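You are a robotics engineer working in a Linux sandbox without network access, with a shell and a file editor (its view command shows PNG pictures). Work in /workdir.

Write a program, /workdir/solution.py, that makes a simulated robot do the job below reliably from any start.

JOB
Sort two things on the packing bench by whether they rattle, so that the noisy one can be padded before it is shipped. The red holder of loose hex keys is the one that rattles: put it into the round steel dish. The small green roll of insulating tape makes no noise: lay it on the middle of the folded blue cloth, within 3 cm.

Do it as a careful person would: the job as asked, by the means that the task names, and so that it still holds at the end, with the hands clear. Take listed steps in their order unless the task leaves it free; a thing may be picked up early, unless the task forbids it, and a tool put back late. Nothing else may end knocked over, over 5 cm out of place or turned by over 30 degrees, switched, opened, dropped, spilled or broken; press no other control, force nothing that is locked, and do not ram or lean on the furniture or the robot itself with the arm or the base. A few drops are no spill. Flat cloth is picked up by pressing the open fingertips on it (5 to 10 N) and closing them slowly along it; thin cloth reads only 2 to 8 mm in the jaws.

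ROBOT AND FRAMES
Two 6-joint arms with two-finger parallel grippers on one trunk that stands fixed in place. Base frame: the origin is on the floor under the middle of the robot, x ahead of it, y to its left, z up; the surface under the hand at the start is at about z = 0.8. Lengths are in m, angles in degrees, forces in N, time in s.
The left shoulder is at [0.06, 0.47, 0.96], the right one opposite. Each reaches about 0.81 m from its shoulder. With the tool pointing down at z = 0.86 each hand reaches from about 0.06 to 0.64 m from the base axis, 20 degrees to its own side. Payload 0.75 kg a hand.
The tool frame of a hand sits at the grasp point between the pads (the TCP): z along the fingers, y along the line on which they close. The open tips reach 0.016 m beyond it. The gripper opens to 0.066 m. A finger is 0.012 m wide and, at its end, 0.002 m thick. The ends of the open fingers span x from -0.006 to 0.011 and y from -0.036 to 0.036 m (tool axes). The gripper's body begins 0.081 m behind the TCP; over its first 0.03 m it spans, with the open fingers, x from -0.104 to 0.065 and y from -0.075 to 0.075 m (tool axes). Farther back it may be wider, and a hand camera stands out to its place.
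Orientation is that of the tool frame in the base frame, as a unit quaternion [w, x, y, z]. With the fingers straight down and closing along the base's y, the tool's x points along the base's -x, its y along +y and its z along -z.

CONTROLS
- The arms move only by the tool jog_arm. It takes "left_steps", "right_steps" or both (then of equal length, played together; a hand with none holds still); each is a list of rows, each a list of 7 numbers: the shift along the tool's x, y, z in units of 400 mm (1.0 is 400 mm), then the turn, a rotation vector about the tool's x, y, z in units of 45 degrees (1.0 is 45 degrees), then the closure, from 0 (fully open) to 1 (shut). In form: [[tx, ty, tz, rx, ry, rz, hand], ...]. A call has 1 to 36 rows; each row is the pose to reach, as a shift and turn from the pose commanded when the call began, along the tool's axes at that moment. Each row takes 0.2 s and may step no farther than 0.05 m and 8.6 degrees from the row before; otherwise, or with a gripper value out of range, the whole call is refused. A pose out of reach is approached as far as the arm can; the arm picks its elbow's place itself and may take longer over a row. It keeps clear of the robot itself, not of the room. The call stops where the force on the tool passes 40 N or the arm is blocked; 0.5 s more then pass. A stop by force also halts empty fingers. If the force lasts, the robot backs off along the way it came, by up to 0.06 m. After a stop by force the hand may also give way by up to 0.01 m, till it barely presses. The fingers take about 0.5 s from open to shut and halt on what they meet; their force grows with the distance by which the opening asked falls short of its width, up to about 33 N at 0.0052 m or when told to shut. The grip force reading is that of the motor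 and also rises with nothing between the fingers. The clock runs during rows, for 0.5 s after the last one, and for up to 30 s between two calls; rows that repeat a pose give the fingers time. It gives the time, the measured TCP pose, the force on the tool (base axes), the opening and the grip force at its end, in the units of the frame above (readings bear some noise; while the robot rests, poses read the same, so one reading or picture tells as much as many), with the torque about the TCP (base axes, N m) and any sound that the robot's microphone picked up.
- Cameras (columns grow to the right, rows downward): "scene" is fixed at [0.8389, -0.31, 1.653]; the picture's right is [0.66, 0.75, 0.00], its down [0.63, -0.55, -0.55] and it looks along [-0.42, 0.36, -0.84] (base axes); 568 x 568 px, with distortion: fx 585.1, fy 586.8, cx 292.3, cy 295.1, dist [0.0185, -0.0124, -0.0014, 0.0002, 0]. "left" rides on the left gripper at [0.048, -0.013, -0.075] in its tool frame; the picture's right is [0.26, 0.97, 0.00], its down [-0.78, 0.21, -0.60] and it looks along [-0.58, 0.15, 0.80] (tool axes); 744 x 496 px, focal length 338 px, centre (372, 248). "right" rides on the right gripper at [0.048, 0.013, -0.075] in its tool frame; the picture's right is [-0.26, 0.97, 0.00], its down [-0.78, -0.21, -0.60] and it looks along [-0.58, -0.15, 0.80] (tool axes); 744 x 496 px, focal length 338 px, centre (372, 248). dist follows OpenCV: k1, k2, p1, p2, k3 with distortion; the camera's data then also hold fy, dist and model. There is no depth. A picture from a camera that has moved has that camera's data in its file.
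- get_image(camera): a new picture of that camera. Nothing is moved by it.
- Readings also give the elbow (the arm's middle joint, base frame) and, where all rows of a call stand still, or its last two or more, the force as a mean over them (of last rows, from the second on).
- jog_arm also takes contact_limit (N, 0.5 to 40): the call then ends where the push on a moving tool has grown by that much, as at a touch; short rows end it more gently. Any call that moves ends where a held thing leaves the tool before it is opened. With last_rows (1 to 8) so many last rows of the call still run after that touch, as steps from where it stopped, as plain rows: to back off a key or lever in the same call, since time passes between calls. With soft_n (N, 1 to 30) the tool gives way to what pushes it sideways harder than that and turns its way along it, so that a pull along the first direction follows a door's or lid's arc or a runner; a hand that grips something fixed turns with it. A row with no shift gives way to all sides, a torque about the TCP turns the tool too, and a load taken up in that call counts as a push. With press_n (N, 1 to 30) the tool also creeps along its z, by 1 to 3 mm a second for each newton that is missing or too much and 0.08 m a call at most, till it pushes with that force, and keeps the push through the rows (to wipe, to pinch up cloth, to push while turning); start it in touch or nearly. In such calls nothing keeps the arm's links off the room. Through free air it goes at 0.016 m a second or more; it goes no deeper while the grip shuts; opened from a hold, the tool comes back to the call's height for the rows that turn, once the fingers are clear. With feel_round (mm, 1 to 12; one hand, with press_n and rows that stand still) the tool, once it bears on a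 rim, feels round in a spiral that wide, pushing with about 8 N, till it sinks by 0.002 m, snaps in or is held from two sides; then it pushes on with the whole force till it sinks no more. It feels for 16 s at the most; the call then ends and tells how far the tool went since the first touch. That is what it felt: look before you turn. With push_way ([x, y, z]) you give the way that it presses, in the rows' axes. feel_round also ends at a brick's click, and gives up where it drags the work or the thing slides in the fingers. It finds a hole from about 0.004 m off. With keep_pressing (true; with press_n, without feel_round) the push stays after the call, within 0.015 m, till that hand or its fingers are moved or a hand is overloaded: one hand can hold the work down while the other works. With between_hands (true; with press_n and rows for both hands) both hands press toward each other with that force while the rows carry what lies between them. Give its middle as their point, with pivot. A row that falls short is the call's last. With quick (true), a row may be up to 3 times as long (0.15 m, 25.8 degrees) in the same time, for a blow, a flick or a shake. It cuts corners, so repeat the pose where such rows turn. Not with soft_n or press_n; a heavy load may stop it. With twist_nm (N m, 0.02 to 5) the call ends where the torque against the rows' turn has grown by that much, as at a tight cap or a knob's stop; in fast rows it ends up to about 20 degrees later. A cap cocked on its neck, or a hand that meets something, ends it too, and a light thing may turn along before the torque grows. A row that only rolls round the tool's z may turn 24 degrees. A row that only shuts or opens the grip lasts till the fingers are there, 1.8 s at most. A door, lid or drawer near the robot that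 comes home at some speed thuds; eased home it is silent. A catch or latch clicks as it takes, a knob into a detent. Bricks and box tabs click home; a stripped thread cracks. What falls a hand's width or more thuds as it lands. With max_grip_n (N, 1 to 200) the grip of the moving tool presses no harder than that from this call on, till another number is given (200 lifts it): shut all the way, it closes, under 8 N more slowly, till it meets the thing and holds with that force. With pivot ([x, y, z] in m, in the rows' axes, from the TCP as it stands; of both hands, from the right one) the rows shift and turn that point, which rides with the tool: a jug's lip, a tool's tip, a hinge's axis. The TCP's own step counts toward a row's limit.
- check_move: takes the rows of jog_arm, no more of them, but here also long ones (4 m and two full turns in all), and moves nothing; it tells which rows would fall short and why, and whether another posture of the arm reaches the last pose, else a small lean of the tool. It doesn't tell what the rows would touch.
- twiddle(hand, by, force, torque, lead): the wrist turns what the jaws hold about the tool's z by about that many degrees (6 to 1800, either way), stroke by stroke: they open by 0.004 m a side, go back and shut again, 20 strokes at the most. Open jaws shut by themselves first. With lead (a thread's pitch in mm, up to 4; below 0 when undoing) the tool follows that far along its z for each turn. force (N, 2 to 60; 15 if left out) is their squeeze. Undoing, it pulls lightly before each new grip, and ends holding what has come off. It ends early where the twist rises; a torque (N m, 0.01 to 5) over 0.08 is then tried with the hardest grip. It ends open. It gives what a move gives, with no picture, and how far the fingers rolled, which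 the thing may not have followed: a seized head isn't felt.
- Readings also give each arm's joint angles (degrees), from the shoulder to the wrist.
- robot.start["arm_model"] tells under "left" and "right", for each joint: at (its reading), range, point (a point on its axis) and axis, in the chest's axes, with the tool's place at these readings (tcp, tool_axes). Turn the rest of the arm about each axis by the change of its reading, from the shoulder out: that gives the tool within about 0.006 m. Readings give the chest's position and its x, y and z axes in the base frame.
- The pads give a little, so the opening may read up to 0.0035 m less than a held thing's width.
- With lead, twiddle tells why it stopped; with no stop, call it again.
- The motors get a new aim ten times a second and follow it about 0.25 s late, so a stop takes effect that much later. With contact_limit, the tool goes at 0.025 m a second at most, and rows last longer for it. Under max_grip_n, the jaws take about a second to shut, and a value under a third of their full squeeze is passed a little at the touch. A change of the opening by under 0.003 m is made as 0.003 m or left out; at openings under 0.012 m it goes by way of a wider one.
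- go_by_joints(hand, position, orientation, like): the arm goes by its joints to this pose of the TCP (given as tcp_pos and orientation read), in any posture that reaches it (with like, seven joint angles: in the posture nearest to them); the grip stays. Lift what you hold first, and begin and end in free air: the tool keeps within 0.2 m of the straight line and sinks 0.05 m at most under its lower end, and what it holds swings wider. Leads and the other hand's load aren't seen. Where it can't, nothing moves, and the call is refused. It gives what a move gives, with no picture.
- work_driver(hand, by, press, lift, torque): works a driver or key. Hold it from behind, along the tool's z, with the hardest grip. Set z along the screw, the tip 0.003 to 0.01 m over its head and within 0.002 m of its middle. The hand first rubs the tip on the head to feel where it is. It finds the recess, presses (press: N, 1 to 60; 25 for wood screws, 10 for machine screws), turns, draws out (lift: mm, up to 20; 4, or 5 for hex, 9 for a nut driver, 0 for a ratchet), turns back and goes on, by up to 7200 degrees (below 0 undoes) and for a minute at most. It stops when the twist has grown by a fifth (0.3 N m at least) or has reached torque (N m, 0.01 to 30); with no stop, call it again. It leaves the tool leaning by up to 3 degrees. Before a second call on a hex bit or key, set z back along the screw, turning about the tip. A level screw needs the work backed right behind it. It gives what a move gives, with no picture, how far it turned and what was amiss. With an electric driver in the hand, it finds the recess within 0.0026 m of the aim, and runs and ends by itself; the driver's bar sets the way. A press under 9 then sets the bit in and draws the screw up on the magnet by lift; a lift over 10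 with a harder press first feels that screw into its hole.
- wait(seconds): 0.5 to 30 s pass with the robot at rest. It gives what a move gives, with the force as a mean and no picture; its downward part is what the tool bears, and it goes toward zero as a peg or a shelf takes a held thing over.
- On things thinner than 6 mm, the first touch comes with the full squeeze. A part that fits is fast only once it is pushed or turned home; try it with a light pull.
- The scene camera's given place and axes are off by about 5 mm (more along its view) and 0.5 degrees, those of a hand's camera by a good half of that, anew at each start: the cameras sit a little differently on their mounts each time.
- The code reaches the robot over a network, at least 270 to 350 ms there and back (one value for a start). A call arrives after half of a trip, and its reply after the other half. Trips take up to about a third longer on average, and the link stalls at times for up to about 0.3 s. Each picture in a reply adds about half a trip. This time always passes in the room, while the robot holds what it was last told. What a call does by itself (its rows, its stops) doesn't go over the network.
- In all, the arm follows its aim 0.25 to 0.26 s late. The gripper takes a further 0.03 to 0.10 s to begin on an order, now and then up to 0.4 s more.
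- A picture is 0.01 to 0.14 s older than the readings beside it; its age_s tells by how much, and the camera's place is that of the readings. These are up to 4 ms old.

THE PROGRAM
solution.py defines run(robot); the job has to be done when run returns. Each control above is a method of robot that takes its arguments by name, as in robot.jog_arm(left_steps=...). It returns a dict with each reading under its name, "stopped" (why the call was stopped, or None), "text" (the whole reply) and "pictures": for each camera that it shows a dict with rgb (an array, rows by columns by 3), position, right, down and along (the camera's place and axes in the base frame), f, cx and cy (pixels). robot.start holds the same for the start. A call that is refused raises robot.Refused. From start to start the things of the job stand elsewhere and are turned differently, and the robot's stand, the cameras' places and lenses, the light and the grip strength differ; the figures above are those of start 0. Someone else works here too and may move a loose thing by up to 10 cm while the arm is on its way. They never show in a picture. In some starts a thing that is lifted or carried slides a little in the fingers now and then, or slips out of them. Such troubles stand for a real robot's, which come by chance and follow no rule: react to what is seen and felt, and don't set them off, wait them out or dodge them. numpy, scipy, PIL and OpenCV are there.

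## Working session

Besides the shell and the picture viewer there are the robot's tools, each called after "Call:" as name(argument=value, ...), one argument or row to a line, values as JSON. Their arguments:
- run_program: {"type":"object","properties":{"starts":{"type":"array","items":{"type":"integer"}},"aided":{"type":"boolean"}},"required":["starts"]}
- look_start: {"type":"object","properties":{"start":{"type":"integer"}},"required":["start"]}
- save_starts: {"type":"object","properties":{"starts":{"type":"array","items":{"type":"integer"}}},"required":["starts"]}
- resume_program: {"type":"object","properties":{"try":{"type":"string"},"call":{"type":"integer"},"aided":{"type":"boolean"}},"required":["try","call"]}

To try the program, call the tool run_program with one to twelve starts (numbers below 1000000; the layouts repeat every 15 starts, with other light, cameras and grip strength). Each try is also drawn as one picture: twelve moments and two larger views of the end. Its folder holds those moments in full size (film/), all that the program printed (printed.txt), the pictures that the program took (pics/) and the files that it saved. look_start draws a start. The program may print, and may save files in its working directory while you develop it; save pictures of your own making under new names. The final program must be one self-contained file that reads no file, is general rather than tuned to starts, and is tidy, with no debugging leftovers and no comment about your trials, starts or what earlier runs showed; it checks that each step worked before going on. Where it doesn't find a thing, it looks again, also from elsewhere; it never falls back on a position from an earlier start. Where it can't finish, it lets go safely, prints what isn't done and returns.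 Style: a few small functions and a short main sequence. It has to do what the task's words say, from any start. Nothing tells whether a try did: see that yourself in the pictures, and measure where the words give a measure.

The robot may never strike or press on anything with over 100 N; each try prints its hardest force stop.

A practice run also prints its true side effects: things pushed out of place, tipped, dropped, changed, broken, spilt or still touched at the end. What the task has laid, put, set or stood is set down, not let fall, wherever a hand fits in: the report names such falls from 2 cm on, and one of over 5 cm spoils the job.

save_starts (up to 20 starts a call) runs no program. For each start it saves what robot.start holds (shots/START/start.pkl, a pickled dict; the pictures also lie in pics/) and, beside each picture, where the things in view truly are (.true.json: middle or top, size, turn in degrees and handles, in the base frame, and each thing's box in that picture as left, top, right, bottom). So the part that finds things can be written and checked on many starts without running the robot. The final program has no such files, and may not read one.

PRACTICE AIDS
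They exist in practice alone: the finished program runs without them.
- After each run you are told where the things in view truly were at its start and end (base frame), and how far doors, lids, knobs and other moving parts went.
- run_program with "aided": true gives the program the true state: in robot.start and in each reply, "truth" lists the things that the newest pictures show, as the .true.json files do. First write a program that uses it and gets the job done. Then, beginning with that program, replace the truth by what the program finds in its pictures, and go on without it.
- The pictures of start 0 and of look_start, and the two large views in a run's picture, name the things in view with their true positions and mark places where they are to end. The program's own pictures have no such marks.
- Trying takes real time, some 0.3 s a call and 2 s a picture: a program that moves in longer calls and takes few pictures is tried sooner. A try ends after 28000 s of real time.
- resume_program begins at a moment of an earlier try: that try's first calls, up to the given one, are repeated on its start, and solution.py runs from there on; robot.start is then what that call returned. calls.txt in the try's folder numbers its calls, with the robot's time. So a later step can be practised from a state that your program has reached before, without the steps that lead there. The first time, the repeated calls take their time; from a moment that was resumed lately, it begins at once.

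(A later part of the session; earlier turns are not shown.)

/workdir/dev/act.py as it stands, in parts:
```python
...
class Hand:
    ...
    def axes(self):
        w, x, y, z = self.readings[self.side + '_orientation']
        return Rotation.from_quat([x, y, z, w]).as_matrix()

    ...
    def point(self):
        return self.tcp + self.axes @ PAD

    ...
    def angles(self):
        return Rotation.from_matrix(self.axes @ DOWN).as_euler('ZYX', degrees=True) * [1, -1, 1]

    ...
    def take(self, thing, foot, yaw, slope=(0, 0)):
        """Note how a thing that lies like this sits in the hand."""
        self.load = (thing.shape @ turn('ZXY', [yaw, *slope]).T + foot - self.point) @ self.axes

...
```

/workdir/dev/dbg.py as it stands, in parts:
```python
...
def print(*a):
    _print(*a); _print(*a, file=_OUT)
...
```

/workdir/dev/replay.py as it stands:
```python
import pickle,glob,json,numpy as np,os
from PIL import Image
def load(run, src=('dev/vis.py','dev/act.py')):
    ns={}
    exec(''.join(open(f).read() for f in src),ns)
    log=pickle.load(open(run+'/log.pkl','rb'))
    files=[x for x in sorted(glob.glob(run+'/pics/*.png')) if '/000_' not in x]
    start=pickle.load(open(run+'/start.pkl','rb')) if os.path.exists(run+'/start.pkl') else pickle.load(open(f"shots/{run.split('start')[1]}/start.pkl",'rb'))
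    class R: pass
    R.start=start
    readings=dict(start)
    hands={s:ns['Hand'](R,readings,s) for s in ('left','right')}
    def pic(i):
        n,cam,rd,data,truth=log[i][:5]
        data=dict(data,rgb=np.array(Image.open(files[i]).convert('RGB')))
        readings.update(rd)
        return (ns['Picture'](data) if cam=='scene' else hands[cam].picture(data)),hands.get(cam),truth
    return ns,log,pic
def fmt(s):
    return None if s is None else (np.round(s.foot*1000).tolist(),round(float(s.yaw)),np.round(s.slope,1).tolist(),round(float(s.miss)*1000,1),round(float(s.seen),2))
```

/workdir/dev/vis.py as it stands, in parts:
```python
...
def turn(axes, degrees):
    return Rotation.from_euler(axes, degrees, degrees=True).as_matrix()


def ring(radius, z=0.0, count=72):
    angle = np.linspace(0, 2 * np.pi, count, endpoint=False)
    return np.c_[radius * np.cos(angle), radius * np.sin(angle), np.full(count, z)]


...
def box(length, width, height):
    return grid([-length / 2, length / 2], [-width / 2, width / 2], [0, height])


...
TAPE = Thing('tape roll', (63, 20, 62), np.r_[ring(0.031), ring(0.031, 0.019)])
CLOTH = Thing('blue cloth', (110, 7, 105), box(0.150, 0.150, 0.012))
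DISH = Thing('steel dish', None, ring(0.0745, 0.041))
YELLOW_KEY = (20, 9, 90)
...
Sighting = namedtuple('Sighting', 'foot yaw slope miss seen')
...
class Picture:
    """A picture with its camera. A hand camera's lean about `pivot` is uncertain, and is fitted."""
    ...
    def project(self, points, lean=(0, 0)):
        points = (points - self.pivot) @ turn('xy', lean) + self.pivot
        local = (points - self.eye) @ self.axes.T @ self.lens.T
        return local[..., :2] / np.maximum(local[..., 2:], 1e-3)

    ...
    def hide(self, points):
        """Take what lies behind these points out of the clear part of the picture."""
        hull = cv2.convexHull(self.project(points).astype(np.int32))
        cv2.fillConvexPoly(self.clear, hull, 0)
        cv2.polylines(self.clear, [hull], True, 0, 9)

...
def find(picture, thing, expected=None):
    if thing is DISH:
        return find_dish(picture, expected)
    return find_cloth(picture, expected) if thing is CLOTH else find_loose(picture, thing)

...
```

```bash
cd /workdir; c(){ cut -c1-200 | sed 's/insu\[.*//; s/stopped in row/STOP/'; }; echo == 10; awk '/pick True/{p=1} p' runs/008_start10/trace.txt | head -48 | c; echo == 4;  awk '/pick True/{p=1} p' runs/008_start4/trace.txt | head -26 | c
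```

```text
== 10
     pick True
41 l d344 at [639 250 914] err [-1 -3 10] [-19  43  -2] q [82  3 24 -2] F [-19   7  -3] w35.4 
  pic 3 left call 23 hex [0.654, 0.253, 0.904]159.0 stee[0.737, 0.216, 0.821]-174.0 
     find_held (([652, 245, 892], -20, [0.1, -2.2], 0.3, 0.67), 'exp', array([652., 246., 897.]))
     find ('steel dish', ([738, 209, 802], 0, [-0.3, -0.0], 0.0, 0.28), [0.41, 0.28, 1.46])
44 l d94 at [729 216 916] err [4 2 1] [-21  42   0] q [36 -1 47  1] F [-33  13  -4] w35.4 
  pic 4 left call 25 hex [0.744, 0.217, 0.905]158.0 stee[0.737, 0.216, 0.821]-174.0 
     find ('steel dish', ([753, 212, 802], 0, [0.9, -3.5], 0.0, 0.29), [0.46, 0.29, 1.58])
46 l d11 at [740 213 915] err [ 0 -4 -1] [-20  42   0] q [24  0 52  0] F [-30  10  -3] w35.4 
  pic 5 left call 27 hex [0.754, 0.213, 0.904]157.0 stee[0.737, 0.216, 0.821]-174.0 
     find ('steel dish', ([746, 210, 800], 0, [0.0, -0.1], 0.0, 0.26), [0.42, 0.26, 1.6])
   TEXT ['STOP 4 (left hand): the force on the tool passed its limit at 40 N (the readings are from after the stop); the commanded pose is now the measured one']
48 l d14 at [733 215 876] err [  0   1 -27] [-20  39   0] q [32  0 48  0] F [-33  12  -4] w35.4 STOP 4 (left hand): the force on the tool passed its limit at 40 N (the readings are from afte
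50 l d20 at [731 216 885] err [ -2   1 -11] [-20  38   0] q [30  0 51  0] F [-24   9  -5] w35.4 
51 l d11 at [730 217 892] err [-1  0 -4] [-20  38   0] q [28  0 52  0] F [-21   7  -7] w35.4 
     set_down False
52 l d14 at [730 217 915] err [0 0 9] [-20  39   0] q [25  0 56  0] F [-26  10  -6] w35.4 
   TEXT ['STOP 2 (left hand): the force on the tool passed its limit at 40 N (the readings are from after the stop); the commanded pose is now the measured one']
54 l d87 at [712 224 871] err [ 64 -23 -44] [-20  36   0] q [42  0 46  0] F [-27  10  -3] w35.4 STOP 2 (left hand): the force on the tool passed its limit at 40 N (the readings are from afte
55 l d35 at [713 224 897] err [ 1  0 -9] [-20  35   0] q [37  0 52  0] F [-26  10  -5] w35.4 
56 l d9 at [712 224 902] err [-1  0 -4] [-20  35   0] q [36  0 53  0] F [-24  10  -6] w35.4 
58 l d68 at [648 247 895] err [ -1   0 -11] [-21  44   0] q [81  1 21 -1] F [21 -9 -5] w35.4 
  pic 6 left call 36 hex [0.664, 0.249, 0.885]158.0 stee[0.722, 0.226, 0.821]-166.0 
     find_held (([663, 241, 873], -21, [0.6, -4.6], 0.3, 0.65), 'exp', array([661., 242., 873.]))
     find ('steel dish', ([725, 214, 797], 0, [0.5, 0.6], 0.0, 0.28), [0.41, 0.28, 1.49])
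60 l d12 at [646 248 904] err [-2  1 -4] [-21  44   0] q [81  1 22 -1] F [  6  -2 -10] w35.4 
62 l d71 at [713 220 936] err [ 3  0 28] [-20  47   0] q [54 -1 33  1] F [-27  10  -4] w35.4 
  pic 7 left call 39 hex [0.731, 0.222, 0.924]158.0 stee[0.722, 0.226, 0.821]-166.0 
     find ('steel dish', ([736, 212, 799], 0, [-1.1, -1.2], 0.0, 0.19), [0.31, 0.19, 1.6])
64 l d9 at [720 216 935] err [-1 -2 -1] [-21  45   0] q [46  0 40  0] F [-29  10  -5] w35.4 
  pic 8 left call 41 hex [0.737, 0.217, 0.923]157.0 stee[0.722, 0.226, 0.821]-166.0 
     find ('steel dish', ([731, 222, 800], 0, [1.1, -0.7], 0.0, 0.18), [0.29, 0.18, 1.59])
66 l d12 at [716 227 909] err [ -1   0 -26] [-21  43   0] q [50  1 38 -1] F [ 30 -12  -2] w35.4 
  pic 9 left call 43 hex [0.732, 0.229, 0.896]157.0 stee[0.722, 0.226, 0.821]-166.0 
     find ('steel dish', ([725, 218, 800], 0, [-0.0, 0.0], 0.0, 0.29), [0.47, 0.29, 1.6])
68 l d14 at [712 225 895] err [ 1  2 -2] [-21  43   0] q [53  0 35  0] F [ 28 -11  -4] w35.4 
70 l d12 at [713 222 895] err [ 2 -1 11] [-21  44   0] q [54  0 34  0] F [21 -8 -1] w35.4 
72 l d12 at [712 222 887] err [ 1 -1  5] [-21  44   0] q [55  0 32  0] F [16 -5  0] w35.4 
73 l d8 at [710 223 886] err [-2  0 -9] [-21  43   0] q [55  0 32  0] F [ 3 -2 -6] w35.4 
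74 l d10 at [707 224 884] err [ -3   1 -12] [-21  42   0] q [55  0 34  0] F [  0   1 -11] w35.4 
75 l d12 at [706 224 895] err [-1  0 -1] [-21  42   0] q [55  0 35  0] F [ -1   0 -12] w35.4 
     set_down False
77 l d11 at [708 224 906] err [ 1 -1  0] [-21  42   0] q [53  0 37  0] F [  2  -1 -10] w35.4 
78 l d86 at [635 253 913] err [ 7 -2  7] [-21  43   0] q [84  0 23  0] F [21 -9 -4] w35.4 
  pic 10 left call 52 hex [0.65, 0.255, 0.901]158.0 stee[0.722, 0.226, 0.821]-166.0 
     find_held (([649, 247, 889], -21, [0.2, -0.8], 0.3, 0.67), 'exp', array([649., 247., 891.]))
     find ('steel dish', ([725, 217, 798], 0, [0.7, 0.3], 0.0, 0.31), [0.44, 0.31, 1.46])
81 l d83 at [705 224 936] err [-6  2 23] [-21  44   0] q [54 -1 38  1] F [-26  10  -5] w35.4 
== 4
     pick True
40 l d161 at [600 186 919] err [ 0  1 21] [-28  44   0] q [86  1 22 -1] F [-15   9  -1] w35.5 
  pic 3 left call 23 hex [0.612, 0.181, 0.914]152.0 stee[0.688, 0.132, 0.821]-103.0 
     find_held (([613, 180, 906], -26, [2.5, -8.6], 0.3, 0.65), 'exp', array([612., 179., 904.]))
     find ('steel dish', ([691, 130, 799], 0, [1.5, 1.0], 0.0, 0.32), [0.37, 0.32, 1.17])
43 l d95 at [682 134 918] err [ 1 -1 -2] [-28  42   0] q [43  0 43  0] F [-28  16  -3] w35.5 
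  pic 4 left call 25 hex [0.693, 0.13, 0.911]152.0 stee[0.688, 0.132, 0.821]-103.0 
     find ('steel dish', ([703, 131, 802], 0, [0.8, -2.0], 0.0, 0.31), [0.37, 0.31, 1.21])
45 l d10 at [692 132 918] err [-1 -4  0] [-28  42   0] q [35  0 47  1] F [-31  16  -4] w35.5 
  pic 5 left call 27 hex [0.703, 0.128, 0.911]152.0 stee[0.688, 0.132, 0.821]-103.0 
     find ('steel dish', None, [0.18, 0.39, 0.47])
   TEXT ['STOP 3 (left hand): the force on the tool passed its limit at 40 N (the readings are from after the stop); the commanded pose is now the measured one']
47 l d101 at [671 144 869] err [ 70 -34 -49] [-28  38   0] q [50  0 40  0] F [-19  11  -1] w35.5 STOP 3 (left hand): the force on the tool passed its limit at 40 N (the readings are from aft
48 l d34 at [671 144 882] err [  0   0 -21] [-28  36   0] q [45  0 46  0] F [-14   8  -7] w35.5 
50 l d21 at [671 144 895] err [ 0  0 -8] [-28  36   0] q [42  0 49  0] F [ 6 -4 -7] w35.5 
51 l d77 at [603 179 900] err [ 1  1 -2] [-28  44   0] q [86  0 19  1] F [ 20 -10  -8] w35.5 
  pic 6 left call 32 hex [0.615, 0.173, 0.897]152.0 stee[0.667, 0.144, 0.821]-98.0 
     find_held (([616, 171, 887], -27, [0.2, -9.5], 0.5, 0.67), 'exp', array([614., 173., 887.]))
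     find ('steel dish', ([669, 139, 801], 0, [0.4, 0.8], 0.0, 0.32), [0.38, 0.32, 1.19])
54 l d65 at [658 145 929] err [-1 -1 26] [-28  47   0] q [64 -1 28  1] F [-20  12  -2] w35.5 
  pic 7 left call 34 hex [0.67, 0.139, 0.925]152.0 stee[0.667, 0.144, 0.821]-98.0 
     find ('steel dish', None, [0.26, 0.42, 0.62])
56 l d12 at [660 143 922] err [ 2 -2  6] [-28  48   0] q [64 -1 27  1] F [ 0 -1  4] w35.5 
58 l d12 at [657 144 911] err [-1 -1  1] [-28  48   0] q [66 -1 24  1] F [ 0 -1  4] w35.5 
59 l d12 at [658 145 898] err [ 0 -1 -2] [-28  48   0] q [66  0 23  1] F [-4  0  3] w35.5 
61 l d12 at [659 145 887] err [0 0 2] [-28  48   0] q [67  0 21  0] F [ 0 -2  5] w35.5 
```

```bash
cd /workdir; c(){ cut -c1-220 | sed 's/insu\[.*//; s/stopped in row/STOP/'; }; echo == 13; grep -B9 -A8 "TEXT" runs/008_start13/trace.txt | c; echo == 11; grep -B5 -A9 "TEXT" runs/008_start11/trace.txt | c; echo == 3; grep -B12 -m1 "set_down False" runs/008_start3/trace.txt | cut -c1-200 | sed 's/hex \[.*insu/insu/'
```

```text
== 13
     find_thing ([499, 192, 801], 136, [0.3, -2.7], 0.1, 0.52)
     line_up ([499, 192, 801], 136, [0.3, -2.7], 0.1, 0.52)
24 l d13 at [475 220 846] err [0 0 0] [-44  39  -6] q [115  65  20 -80] F [-9  6  5] w59.0 
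26 l d14 at [480 213 836] err [0 0 1] [-44  39  -6] q [114  67  20 -82] F [-9  6  4] w59.0 
28 l d9 at [482 209 829] err [-1  0 -1] [-44  39  -6] q [113  69  19 -84] F [-11   6   6] w59.0 
29 l d6 at [486 206 826] err [1 0 1] [-44  39  -6] q [112  69  19 -84] F [-10   6   5] w59.0 
30 l d4 at [486 205 822] err [0 0 0] [-44  39  -6] q [112  70  19 -85] F [-10   6   6] w59.0 
32 l d4 at [488 202 819] err [0 0 0] [-44  39  -6] q [111  71  19 -85] F [-9  6  6] w59.0 
   jaws [0] 0.0356 32.3 [490. 201. 819.] 
   TEXT ['STOP 4 (left hand): the held thing left the tool; the commanded pose is now the measured one']
36 l d77 at [487 203 879] err [ -3   2 -17] [-43  37  -7] q [108  44  25 -57] F [-5  3  1] w0.0 STOP 4 (left hand): the held thing left the tool; the commanded pose is now the measured one
37 l d17 at [484 204 881] err [ -3   1 -15] [-43  36  -7] q [108  40  27 -52] F [-1  0 -9] w0.0 
38 l d15 at [484 204 897] err [0 0 1] [-43  36  -7] q [107  38  29 -49] F [ -1   0 -10] w0.0 
   jaws [0.06] 0.06 0.0 [484. 204. 899.] 
     pick False
44 l d310 at [ 286  400 1040] err [-4  0  0] [-17   1   0] q [116   0  86   0] F [ 2 -2 -8] w60.0 
  pic 3 scene call 25 hex [0.496, 0.191, 0.814]-50.0 stee[0.715, 0.172, 0.821]143.0 
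     find ('steel dish', ([717, 165, 800], 0, [-0.0, -0.0], 0.0, 0.85), [1.18, 0.85, 1.39])
== 11
32 l d2 at [432 228 814] err [0 0 0] [-64  33   0] q [119  57  25 -90] F [-8  5  5] w58.8 
   jaws [0] 0.0355 33.4 [434. 228. 815.] 
36 l d81 at [430 230 877] err [ -4   2 -19] [-64  31  -2] q [115  38  35 -69] F [  0  -1 -12] w35.5 
37 l d19 at [429 230 896] err [-1  0  0] [-64  31  -2] q [114  36  38 -66] F [ -1  -2 -12] w35.5 
     pick True
   TEXT ['STOP 4 (left hand): the held thing left the tool; the commanded pose is now the measured one']
39 l d152 at [507 236 916] err [-74  -8  20] [-43  34   0] q [104  22  31 -37] F [-1  1 -2] w0.0 STOP 4 (left hand): the held thing left the tool; the commanded pose is now the measured one
     put_back None
42 l d299 at [ 292  400 1037] err [ 2  0 -3] [-17   0   0] q [115   0  86  -1] F [ 7 -2 -2] w0.0 
  pic 3 scene call 24 hex [0.471, 0.252, 0.814]-15.0 stee[0.679, 0.201, 0.821]-2.0 
     find ('steel dish', ([676, 202, 800], 0, [0.0, 0.0], 0.0, 0.8), [0.88, 0.8, 1.1])
     is_placed False
     find_thing ([468, 255, 800], 165, [0.0, 0.0], 1.1, 1.0)
     survey False
   jaws [0.06] 0.0599 0.1 [ 291.  401. 1037.] 
--
62 l d11 at [451 255 832] err [ 0  0 -1] [-19  23   0] q [115 -13  25  23] F [-8  6  3] w59.9 
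63 l d7 at [452 253 826] err [-1  0  0] [-19  23   0] q [115 -13  24  23] F [-9  5  3] w59.9 
64 l d5 at [456 254 822] err [1 1 0] [-19  23   0] q [114 -13  24  23] F [-9  5  4] w59.9 
66 l d4 at [457 254 818] err [0 1 1] [-19  23   0] q [114 -13  23  24] F [-9  6  4] w59.9 
   jaws [0] 0.0355 33.0 [458. 253. 818.] 
   TEXT ['STOP 4 (left hand): the held thing left the tool; the commanded pose is now the measured one']
70 l d78 at [456 254 881] err [ -2   1 -15] [-19  22   1] q [110  -9  36  18] F [ 6 -3  1] w0.0 STOP 4 (left hand): the held thing left the tool; the commanded pose is now the measured one
71 l d15 at [454 256 883] err [ -2   2 -13] [-19  21   1] q [109  -9  38  18] F [-1  0 -9] w0.0 
72 l d13 at [454 255 897] err [0 0 1] [-19  21   1] q [108  -8  40  18] F [ 1  0 -8] w0.0 
   jaws [0.06] 0.0599 0.0 [454. 255. 898.] 
     pick False
77 l d261 at [ 288  401 1040] err [-2  1  0] [-17   1  -1] q [116   0  86  -1] F [ 1 -1 -8] w59.9 
  pic 6 scene call 45 hex [0.465, 0.255, 0.814]-16.0 stee[0.679, 0.201, 0.821]-2.0 
     find ('steel dish', ([676, 202, 800], 0, [-0.0, 0.0], 0.0, 0.8), [0.87, 0.8, 1.09])
     is_placed False
== 3
109 r d25 at [451 -42 894] err [0 0 0] [45 13  0] q [59 -1 67  3] F [ -3  -3 -10] w13.3 
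     pick True
112 r d242 at [ 330 -247  906] err [ 3  3 10] [36 13  0] q [123   0  45   4] F [11 11 -1] w13.3 
  pic 12 right call 66 insu[0.344, -0.269, 0.899]143.0 fold[0.415, -0.219, 0.81]170.0
     find_held (([343, -266, 889], 36, [-0.2, -0.1], 0.1, 0.67), 'exp', array([ 343., -266.,  891.]))
     find ('blue cloth', ([407, -225, 800], 171, [-4.3, 1.8], 1.2, 0.37), '')
114 r d76 at [ 393 -209  912] err [-1 -3  6] [36 13  0] q [106   0  51   3] F [-13  -9  -3] w13.3 
  pic 13 right call 68 insu[0.407, -0.231, 0.905]142.0 fold[0.415, -0.219, 0.81]170.0
     find ('blue cloth', ([405, -216, 800], 168, [-0.2, 4.3], 3.1, 0.26), '')
117 r d17 at [ 391 -199  900] err [ 0 -2  1] [35 12  0] q [106   0  50   4] F [-11 -10   1] w13.3 
119 r d12 at [ 396 -194  892] err [4 3 4] [35 13  1] q [106   0  48   4] F [ 1 -1  5] w13.3 
120 r d4 at [ 395 -195  892] err [-1  0 -4] [35 13  1] q [106   0  48   4] F [-4 -5 -1] w13.3 
     set_down False
```

```bash
cd /workdir; cat > dev/t_goals.py <<'E'
import sys; sys.path.insert(0,'dev')
from replay import *
import copy
def cases(runs):
    out=[]
    for run in runs:
        g,log,pic=load(run); ld=None; exp={}
        for i in range(len(log)):
            p,h,tr=pic(i)
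            if not tr: continue
            T={t['name'][:4]:t for t in tr}
            if h is None:
                continue
            thing,goal,k,kg=(g['HOLDER'],g['DISH'],'hex ','stee') if h.side=='left' else (g['TAPE'],g['CLOTH'],'insu','fold')
            if k not in T or kg not in T: continue
            c=np.array(T[k]['centre'])
            if c[2]<0.85 or np.linalg.norm(h.point-c)>0.05: ld=None; continue
            back=g['apart'](c,T[kg]['centre'])
            if back>0.04 or ld is None:
                held=g['find_held'](p,thing,c-thing.shape.mean(0),h.angles[0])
                if not held: continue
                h.take(thing,held.foot,held.yaw,held.slope); ld=h.load
            pts=h.point+ld@h.axes.T; p.hide(pts)
            true=np.r_[(np.array(T[kg]['centre'])-c+pts.mean(0))[:2],0.8]
            out.append(dict(run=run[5:],i=i,p=p.__dict__,goal=goal.name,true=true,yaw=T[kg]['yaw'],angles=h.angles,back=back,z=h.point[2],dz=c[2]-pts.mean(0)[2]))
    return out
if __name__=='__main__':
    C=cases(sys.argv[1:]); pickle.dump(C,open('/tmp/cases.pkl','wb')); print(len(C))
E
python dev/t_goals.py runs/005_start13 runs/005_start14 runs/007_* runs/008_*
cat > dev/t_cases.py <<'E'
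import sys,pickle; sys.path.insert(0,'dev')
import vis,numpy as np
from vis import *
C=pickle.load(open('/tmp/cases.pkl','rb')); rng=np.random.default_rng(0)
def ev(c):
    p=Picture.__new__(Picture); p.__dict__.update(c['p'])
    th=DISH if 'dish' in c['goal'] else CLOTH
    r=np.random.default_rng(c['i'])
    s=find(p,th,Sighting(c['true']+np.r_[r.normal(0,0.007,2),0],c['yaw'],0,0,0))
    if s is None: return None
    return np.r_[((s.foot-c['true'])@turn('z',c['angles'][0]))*1000,(np.r_[s.slope,0]@turn('z',c['angles'][0]))[:2],s.seen]
if __name__=='__main__':
    from multiprocessing import Pool
    key=sys.argv[1]; CC=sorted([c for c in C if key in c['goal'] and c['z']>0.86],key=lambda c:(c['back']>0.04,round(c['angles'][1]/15),c['run']))
    with Pool(2) as P: R=P.map(ev,CC)
    G={}
    for c,r in zip(CC,R):
        if len(sys.argv)>2: print(c['run'],c['i'],'back',round(c['back']*1000),'tilt',round(c['angles'][1]),'z',round(c['z']*1000),'dz',round(c['dz']*1000),None if r is None else np.round(r,1).tolist())
        G.setdefault((c['back']>0.04,c['angles'][1]>22),[]).append(r)
    for k,v in sorted(G.items()):
        ok=np.array([r for r in v if r is not None]); print('back' if k[0] else 'over','tilted' if k[1] else 'upright',len(ok),'/',len(v),'mean',ok.mean(0).round(1),'sd',ok.std(0).round(1),'max',abs(ok).max(0)[:2].round())
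E
python dev/t_cases.py dish; python dev/t_cases.py cloth v
```

```text
94
over upright 9 / 9 mean [2.1 1.3 1.1 0.8 0.1 0.3] sd [2.7 2.6 1.3 0.8 0.4 0. ] max [5. 5.]
over tilted 26 / 27 mean [ 8.1  3.7  0.9  1.  -1.   0.3] sd [4.6 3.7 1.6 0.7 0.9 0.1] max [16. 10.]
back upright 3 / 7 mean [10.8 -0.2  0.3  0.  -0.2  0.2] sd [5.6 3.7 0.6 0.8 0.3 0. ] max [18.  5.]
back tilted 13 / 14 mean [ 5.5 -0.5 -0.8  0.1  0.1  0.3] sd [3.9 1.8 1.2 0.6 0.7 0.1] max [11.  4.]
007_start7 13 back 9 tilt 0 z 879 dz 1 [-6.1, 4.9, 0.0, 1.3, 0.7, 0.3]
007_start7 14 back 8 tilt 0 z 878 dz 2 [-6.6, 5.3, 0.0, 1.4, 0.2, 0.3]
005_start13 25 back 11 tilt 18 z 884 dz 0 [3.5, 1.8, 0.0, 0.4, 1.5, 0.3]
007_start0 17 back 19 tilt 8 z 880 dz 2 [-7.0, 2.1, 0.0, 2.0, 2.6, 0.4]
007_start0 18 back 9 tilt 9 z 881 dz 1 [-4.5, 2.2, 0.0, 1.9, 1.9, 0.3]
008_start20 12 back 8 tilt 22 z 910 dz 3 [-4.3, -6.9, 0.0, 1.9, 0.9, 0.3]
008_start20 13 back 8 tilt 21 z 910 dz 3 [-3.2, -12.9, 0.0, 0.5, 0.7, 0.3]
008_start3 13 back 14 tilt 13 z 912 dz 0 [-6.9, 4.0, 0.0, 2.1, 3.3, 0.3]
008_start3 15 back 13 tilt 13 z 903 dz 1 [-7.6, 6.2, 0.0, 2.8, 3.2, 0.3]
008_start3 17 back 13 tilt 13 z 909 dz 0 [-6.7, 6.7, 0.0, 2.6, 3.0, 0.3]
005_start14 20 back 7 tilt 26 z 883 dz 2 [-0.3, 5.7, 0.0, -0.1, 0.0, 0.3]
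007_start10 34 back 6 tilt 30 z 884 dz 3 [-4.9, 3.1, 0.0, 0.1, 0.6, 0.3]
008_start10 26 back 12 tilt 31 z 918 dz 2 [-3.9, 4.9, 0.0, 0.3, 0.9, 0.3]
008_start11 18 back 8 tilt 28 z 916 dz 6 [-4.9, 5.9, 0.0, -0.1, -0.2, 0.3]
008_start13 13 back 8 tilt 27 z 914 dz 0 [11.5, 0.7, 0.0, 1.3, 2.6, 0.3]
008_start13 14 back 14 tilt 27 z 915 dz 0 [6.0, 4.6, 0.0, 1.7, 1.9, 0.3]
008_start4 13 back 9 tilt 29 z 916 dz 2 [3.4, 4.5, 0.0, -0.4, -0.4, 0.3]
008_start4 14 back 4 tilt 27 z 915 dz 2 [3.4, 5.7, 0.0, -0.4, -0.5, 0.3]
007_start7 12 back 94 tilt 0 z 884 dz 2 None
005_start13 22 back 247 tilt 19 z 887 dz 0 None
005_start13 23 back 125 tilt 18 z 915 dz 0 [-4.2, 1.1, 0.0, -0.4, 0.5, 0.3]
005_start13 24 back 56 tilt 18 z 914 dz 1 [-7.8, 0.8, 0.0, -0.9, 2.9, 0.2]
007_start0 16 back 107 tilt 9 z 882 dz 1 None
008_start3 12 back 87 tilt 13 z 906 dz 0 [-11.0, -3.4, 0.0, -2.3, 3.9, 0.4]
008_start3 14 back 97 tilt 11 z 892 dz 0 [-9.4, 0.8, 0.0, 0.3, 2.9, 0.3]
008_start3 16 back 93 tilt 13 z 903 dz 0 [-9.1, 1.3, 0.0, 0.4, 3.0, 0.3]
005_start14 17 back 200 tilt 25 z 863 dz 2 None
005_start14 18 back 113 tilt 26 z 910 dz 2 [-3.8, 1.8, 0.0, -1.0, 1.4, 0.3]
005_start14 19 back 44 tilt 26 z 915 dz 2 [-9.4, 6.9, 0.0, -0.4, 1.4, 0.3]
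007_start10 33 back 96 tilt 31 z 893 dz 2 [-7.7, 1.7, 0.0, 0.7, -1.1, 0.4]
008_start10 25 back 86 tilt 32 z 908 dz 3 [-8.7, 5.0, 0.0, 0.3, -0.1, 0.5]
008_start11 17 back 77 tilt 29 z 905 dz 6 [-5.7, -2.5, 0.0, -1.7, -1.0, 0.4]
008_start13 12 back 86 tilt 29 z 902 dz 0 [-7.7, -0.4, 0.0, -1.4, 2.1, 0.5]
008_start20 11 back 84 tilt 23 z 904 dz 3 [-3.1, 7.8, 0.0, 2.3, -2.7, 0.4]
008_start4 12 back 74 tilt 27 z 897 dz 2 [-7.3, 0.8, 0.0, -1.5, 1.8, 0.5]
over upright 10 / 10 mean [-4.9  1.3  0.   1.7  1.8  0.3] sd [3.1 6.  0.  0.7 1.1 0. ] max [ 8. 13.]
over tilted 8 / 8 mean [1.3 4.4 0.  0.3 0.6 0.3] sd [5.5 1.6 0.  0.7 1.1 0. ] max [12.  6.]
back upright 5 / 8 mean [-8.3  0.1  0.  -0.6  2.6  0.3] sd [2.3 1.8 0.  1.  1.2 0. ] max [11.  3.]
back tilted 8 / 9 mean [-6.7  2.6  0.  -0.3  0.2  0.4] sd [2.1 3.4 0.  1.3 1.6 0.1] max [9. 8.]
```

```bash
cd /workdir; cat > /tmp/tune.py <<'E'
import sys; sys.path.insert(0,'dev')
from t_cases import *
from multiprocessing import Pool
def stats(key):
    CC=[c for c in C if key in c['goal'] and c['z']>0.86]
    with Pool(2) as P: R=P.map(ev,CC)
    G={}
    for c,r in zip(CC,R): G.setdefault((c['back']>0.04,c['angles'][1]>22),[]).append(r)
    for k,v in sorted(G.items()):
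        ok=np.array([r for r in v if r is not None]); print('   ','back' if k[0] else 'over','tilted' if k[1] else 'upright',len(ok),'/',len(v),'mean',ok.mean(0).round(1)[:5],'sd',ok.std(0).round(1)[:2],'max',abs(ok).max(0)[:2].round())
print(np.mean([c['dz'] for c in C if 'dish' in c['goal']]))
for size,th in ((0.156,0.012),(0.160,0.012),(0.156,0.018),(0.152,0.02)):
    vis.CLOTH.shape[:]=box(size,size,th); print(size,th); stats('cloth')
for r,h in ((0.0745,0.044),(0.073,0.042),(0.073,0.044)):
    vis.DISH.shape[:]=ring(r,h); print(r,h); stats('dish')
E
python /tmp/tune.py
```

```text
-0.001306988973408874
0.156 0.012
    over upright 10 / 10 mean [-2.3 -2.4  0.  -0.1  0.3] sd [2.4 4.5] max [ 5. 12.]
    over tilted 8 / 8 mean [-0.7  3.9  0.  -0.5 -0.5] sd [6.5 2.7] max [10.  8.]
    back upright 5 / 8 mean [-1.3  0.   0.  -0.1  0.9] sd [2.1 1.6] max [3. 3.]
    back tilted 8 / 9 mean [-0.4  3.6  0.   0.9 -1.2] sd [2.4 3.9] max [ 4. 11.]
0.16 0.012
    over upright 10 / 10 mean [-1.5 -3.8  0.  -0.9 -0.1] sd [3.  3.9] max [ 6. 12.]
    over tilted 8 / 8 mean [-4.   4.2  0.  -0.8 -0.8] sd [5.3 3.1] max [12.  8.]
    back upright 5 / 8 mean [ 3.1 -0.1  0.   0.1 -0.1] sd [2.5 3.4] max [8. 6.]
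    back tilted 8 / 9 mean [ 4.1  4.1  0.   1.9 -2. ] sd [2.4 4.6] max [ 9. 12.]
0.156 0.018
    over upright 10 / 10 mean [-2.3 -3.6  0.  -1.2 -0.2] sd [4.8 3.5] max [10. 10.]
    over tilted 8 / 8 mean [-5.8  3.9  0.  -1.5 -1.7] sd [7.6 4.5] max [16.  9.]
    back upright 5 / 8 mean [ 2.2 -0.1  0.   0.2 -0.9] sd [3.3 4.9] max [8. 9.]
    back tilted 8 / 9 mean [ 2.3  5.4  0.   3.  -2.5] sd [2.5 4. ] max [ 7. 13.]
0.152 0.02
    over upright 10 / 10 mean [-4.3 -1.9  0.  -0.9 -0.1] sd [3.7 3.5] max [10. 10.]
    over tilted 8 / 8 mean [-5.1  4.6  0.  -1.3 -1.5] sd [7.9 4. ] max [16.  9.]
    back upright 5 / 8 mean [-1.2 -0.4  0.  -0.1 -0.5] sd [2.9 3.2] max [4. 5.]
    back tilted 8 / 9 mean [-1.   5.2  0.   2.6 -2.2] sd [2.4 4. ] max [ 4. 14.]
0.0745 0.044
    over upright 9 / 9 mean [ 3.2  1.4 -1.9  0.8 -0.1] sd [3.2 2.6] max [8. 5.]
    over tilted 26 / 27 mean [ 5.7  2.5 -1.2  0.9 -0.6] sd [4.8 3. ] max [15.  8.]
    back upright 3 / 7 mean [ 5.5 -0.3 -0.3  0.2  0.2] sd [9.6 3.6] max [18.  5.]
    back tilted 13 / 14 mean [ 0.   1.4 -0.7  0.2  0.3] sd [5.2 2.3] max [10.  4.]
0.073 0.042
    over upright 9 / 9 mean [ 0.7  2.1  2.4  0.8 -0.3] sd [2.9 1.5] max [5. 5.]
    over tilted 26 / 27 mean [ 7.   4.   1.2  1.2 -0.7] sd [4.4 3.3] max [13. 10.]
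    back upright 3 / 7 mean [ 9.6 -0.6  1.4  0.  -0.6] sd [7.8 6.2] max [21.  8.]
    back tilted 13 / 14 mean [ 2.1 -0.8 -0.4  0.2  0.2] sd [5.3 2.8] max [10.  6.]
0.073 0.044
    over upright 9 / 9 mean [ 1.3  1.6  0.6  1.  -0.3] sd [3.6 1.8] max [7. 5.]
    over tilted 26 / 27 mean [ 5.9  3.4 -0.2  1.1 -0.7] sd [3.9 3.3] max [12. 13.]
    back upright 3 / 7 mean [ 7.6  1.2 -0.9  0.7 -0.1] sd [7.5 3.9] max [18.  5.]
    back tilted 13 / 14 mean [-1.1  0.5 -0.8  0.3  0.3] sd [3.6 1.8] max [10.  4.]
```

```bash
cd /workdir; sed -i 's/box(0.150, 0.150, 0.012)/box(0.156, 0.156, 0.012)/; s/ring(0.0745, 0.041)/ring(0.0735, 0.043)/' dev/vis.py; cat > /tmp/o.py <<'E'
import sys; sys.path.insert(0,'dev')
from t_cases import *
ims=[]
for c in C:
    if (c['run'],c['i']) in (('008_start4',5),('008_start4',7),('008_start4',3),('008_start3',3)):
        p=Picture.__new__(Picture); p.__dict__.update(c['p'])
        s=find(p,DISH,Sighting(c['true'],0,0,0,0)); print(c['run'],c['i'],s,vis.DBG)
        im=p.rgb.copy()
        logs = np.log(cv2.GaussianBlur(p.rgb.astype(np.float32), (0, 0), 1.2) + 5)
        green, warm = (cv2.GaussianBlur(logs @ np.float32(mix), (0, 0), 1.2) for mix in ((-0.5, 1, -0.5), (1, 0, -1)))
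        grey, bare = (p.hsv[..., 1] < 75) & (p.clear > 0), p.bare() > 0
        bench = grey & (abs(green - np.percentile(green[bare], 65)) < 0.035) & (warm < np.percentile(warm[bare], 35) + 0.15)
        for q in p.project(DISH.shape+c['true']): cv2.circle(im,tuple(int(v) for v in q.clip(-999,9999)),2,(255,0,255),-1)
        g=np.clip(128+green*1200,0,255).astype(np.uint8); g=np.dstack([g,g,g]); g[bench,0]//=2; g[p.clear==0]=0
        ims.append(cv2.resize(np.hstack([im,g]),None,fx=.6,fy=.6))
cv2.imwrite('/tmp/m.png',np.vstack([np.hstack(ims[:2]),np.hstack(ims[2:4])])[...,::-1])
E
python /tmp/o.py
```

```text
008_start4 3 Sighting(foot=array([0.68795007, 0.13267987, 0.80044011]), yaw=0.0, slope=array([1.40632775, 0.69721486]), miss=0.0, seen=np.float32(0.31944445)) [np.float32(0.38), np.float32(0.32), np.float32(1.18)]
008_start4 5 Sighting(foot=array([0.71043993, 0.12654473, 0.80183842]), yaw=0.0, slope=array([-0.5383777 , -4.69988695]), miss=0.0, seen=np.float32(0.29166666)) [np.float32(0.41), np.float32(0.29), np.float32(1.4)]
008_start4 7 None [np.float32(0.26), np.float32(0.42), np.float32(0.63)]Traceback (most recent call last):
  File "/tmp/o.py", line 16, in <module>
    cv2.imwrite('/tmp/m.png',np.vstack([np.hstack(ims[:2]),np.hstack(ims[2:4])])[...,::-1])
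                             ~~~~~~~~~^^^^^^^^^^^^^^^^^^^^^^^^^^^^^^^^^^^^^^^^^^
    return _nx.concatenate(arrs, 0, dtype=dtype, casting=casting)
           ~~~~~~~~~~~~~~~^^^^^^^^^^^^^^^^^^^^^^^^^^^^^^^^^^^^^^^
ValueError: all the input array dimensions except for the concatenation axis must match exactly, but along dimension 1, the array at index 0 has size 1786 and the array at index 1 has size 893
```

View /tmp/m.png

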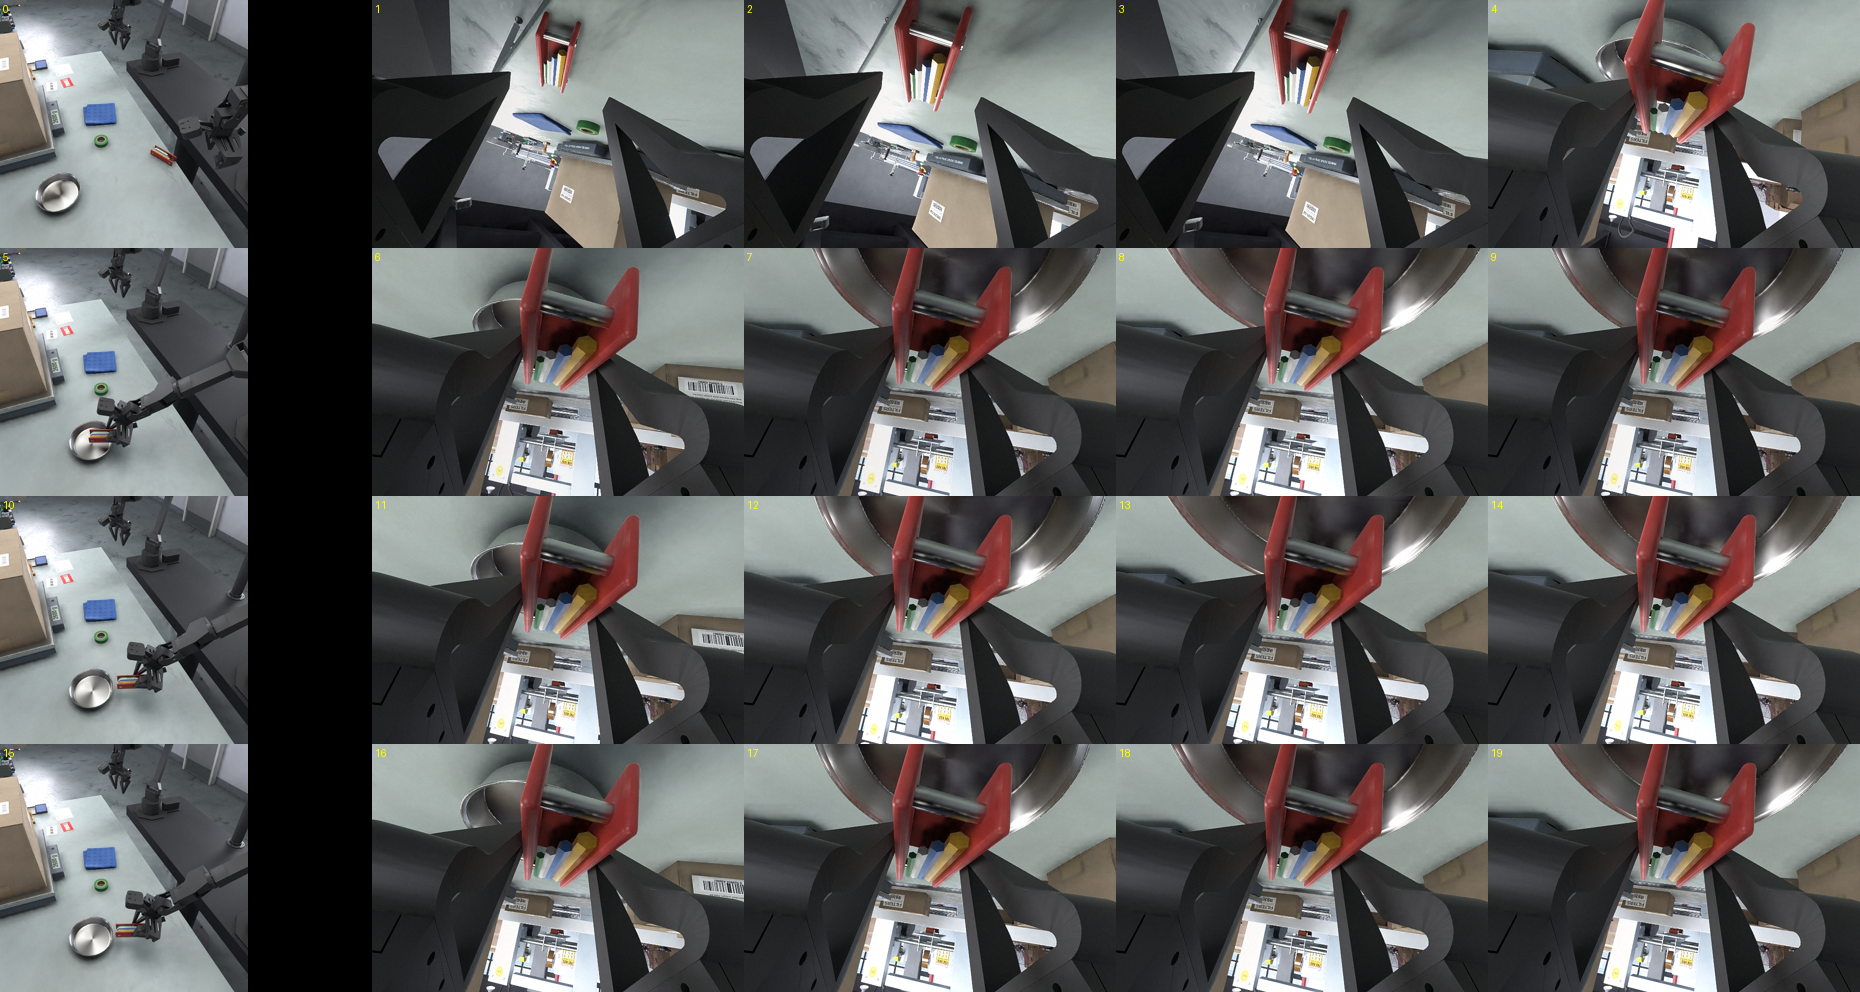

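```bash
cd /workdir; sed -i 's/np.vstack(\[np.hstack(ims\[:2\]),np.hstack(ims\[2:4\])\])/np.vstack(ims)/' /tmp/o.py; python /tmp/o.py >/dev/null && echo ok
```

```text
ok
```

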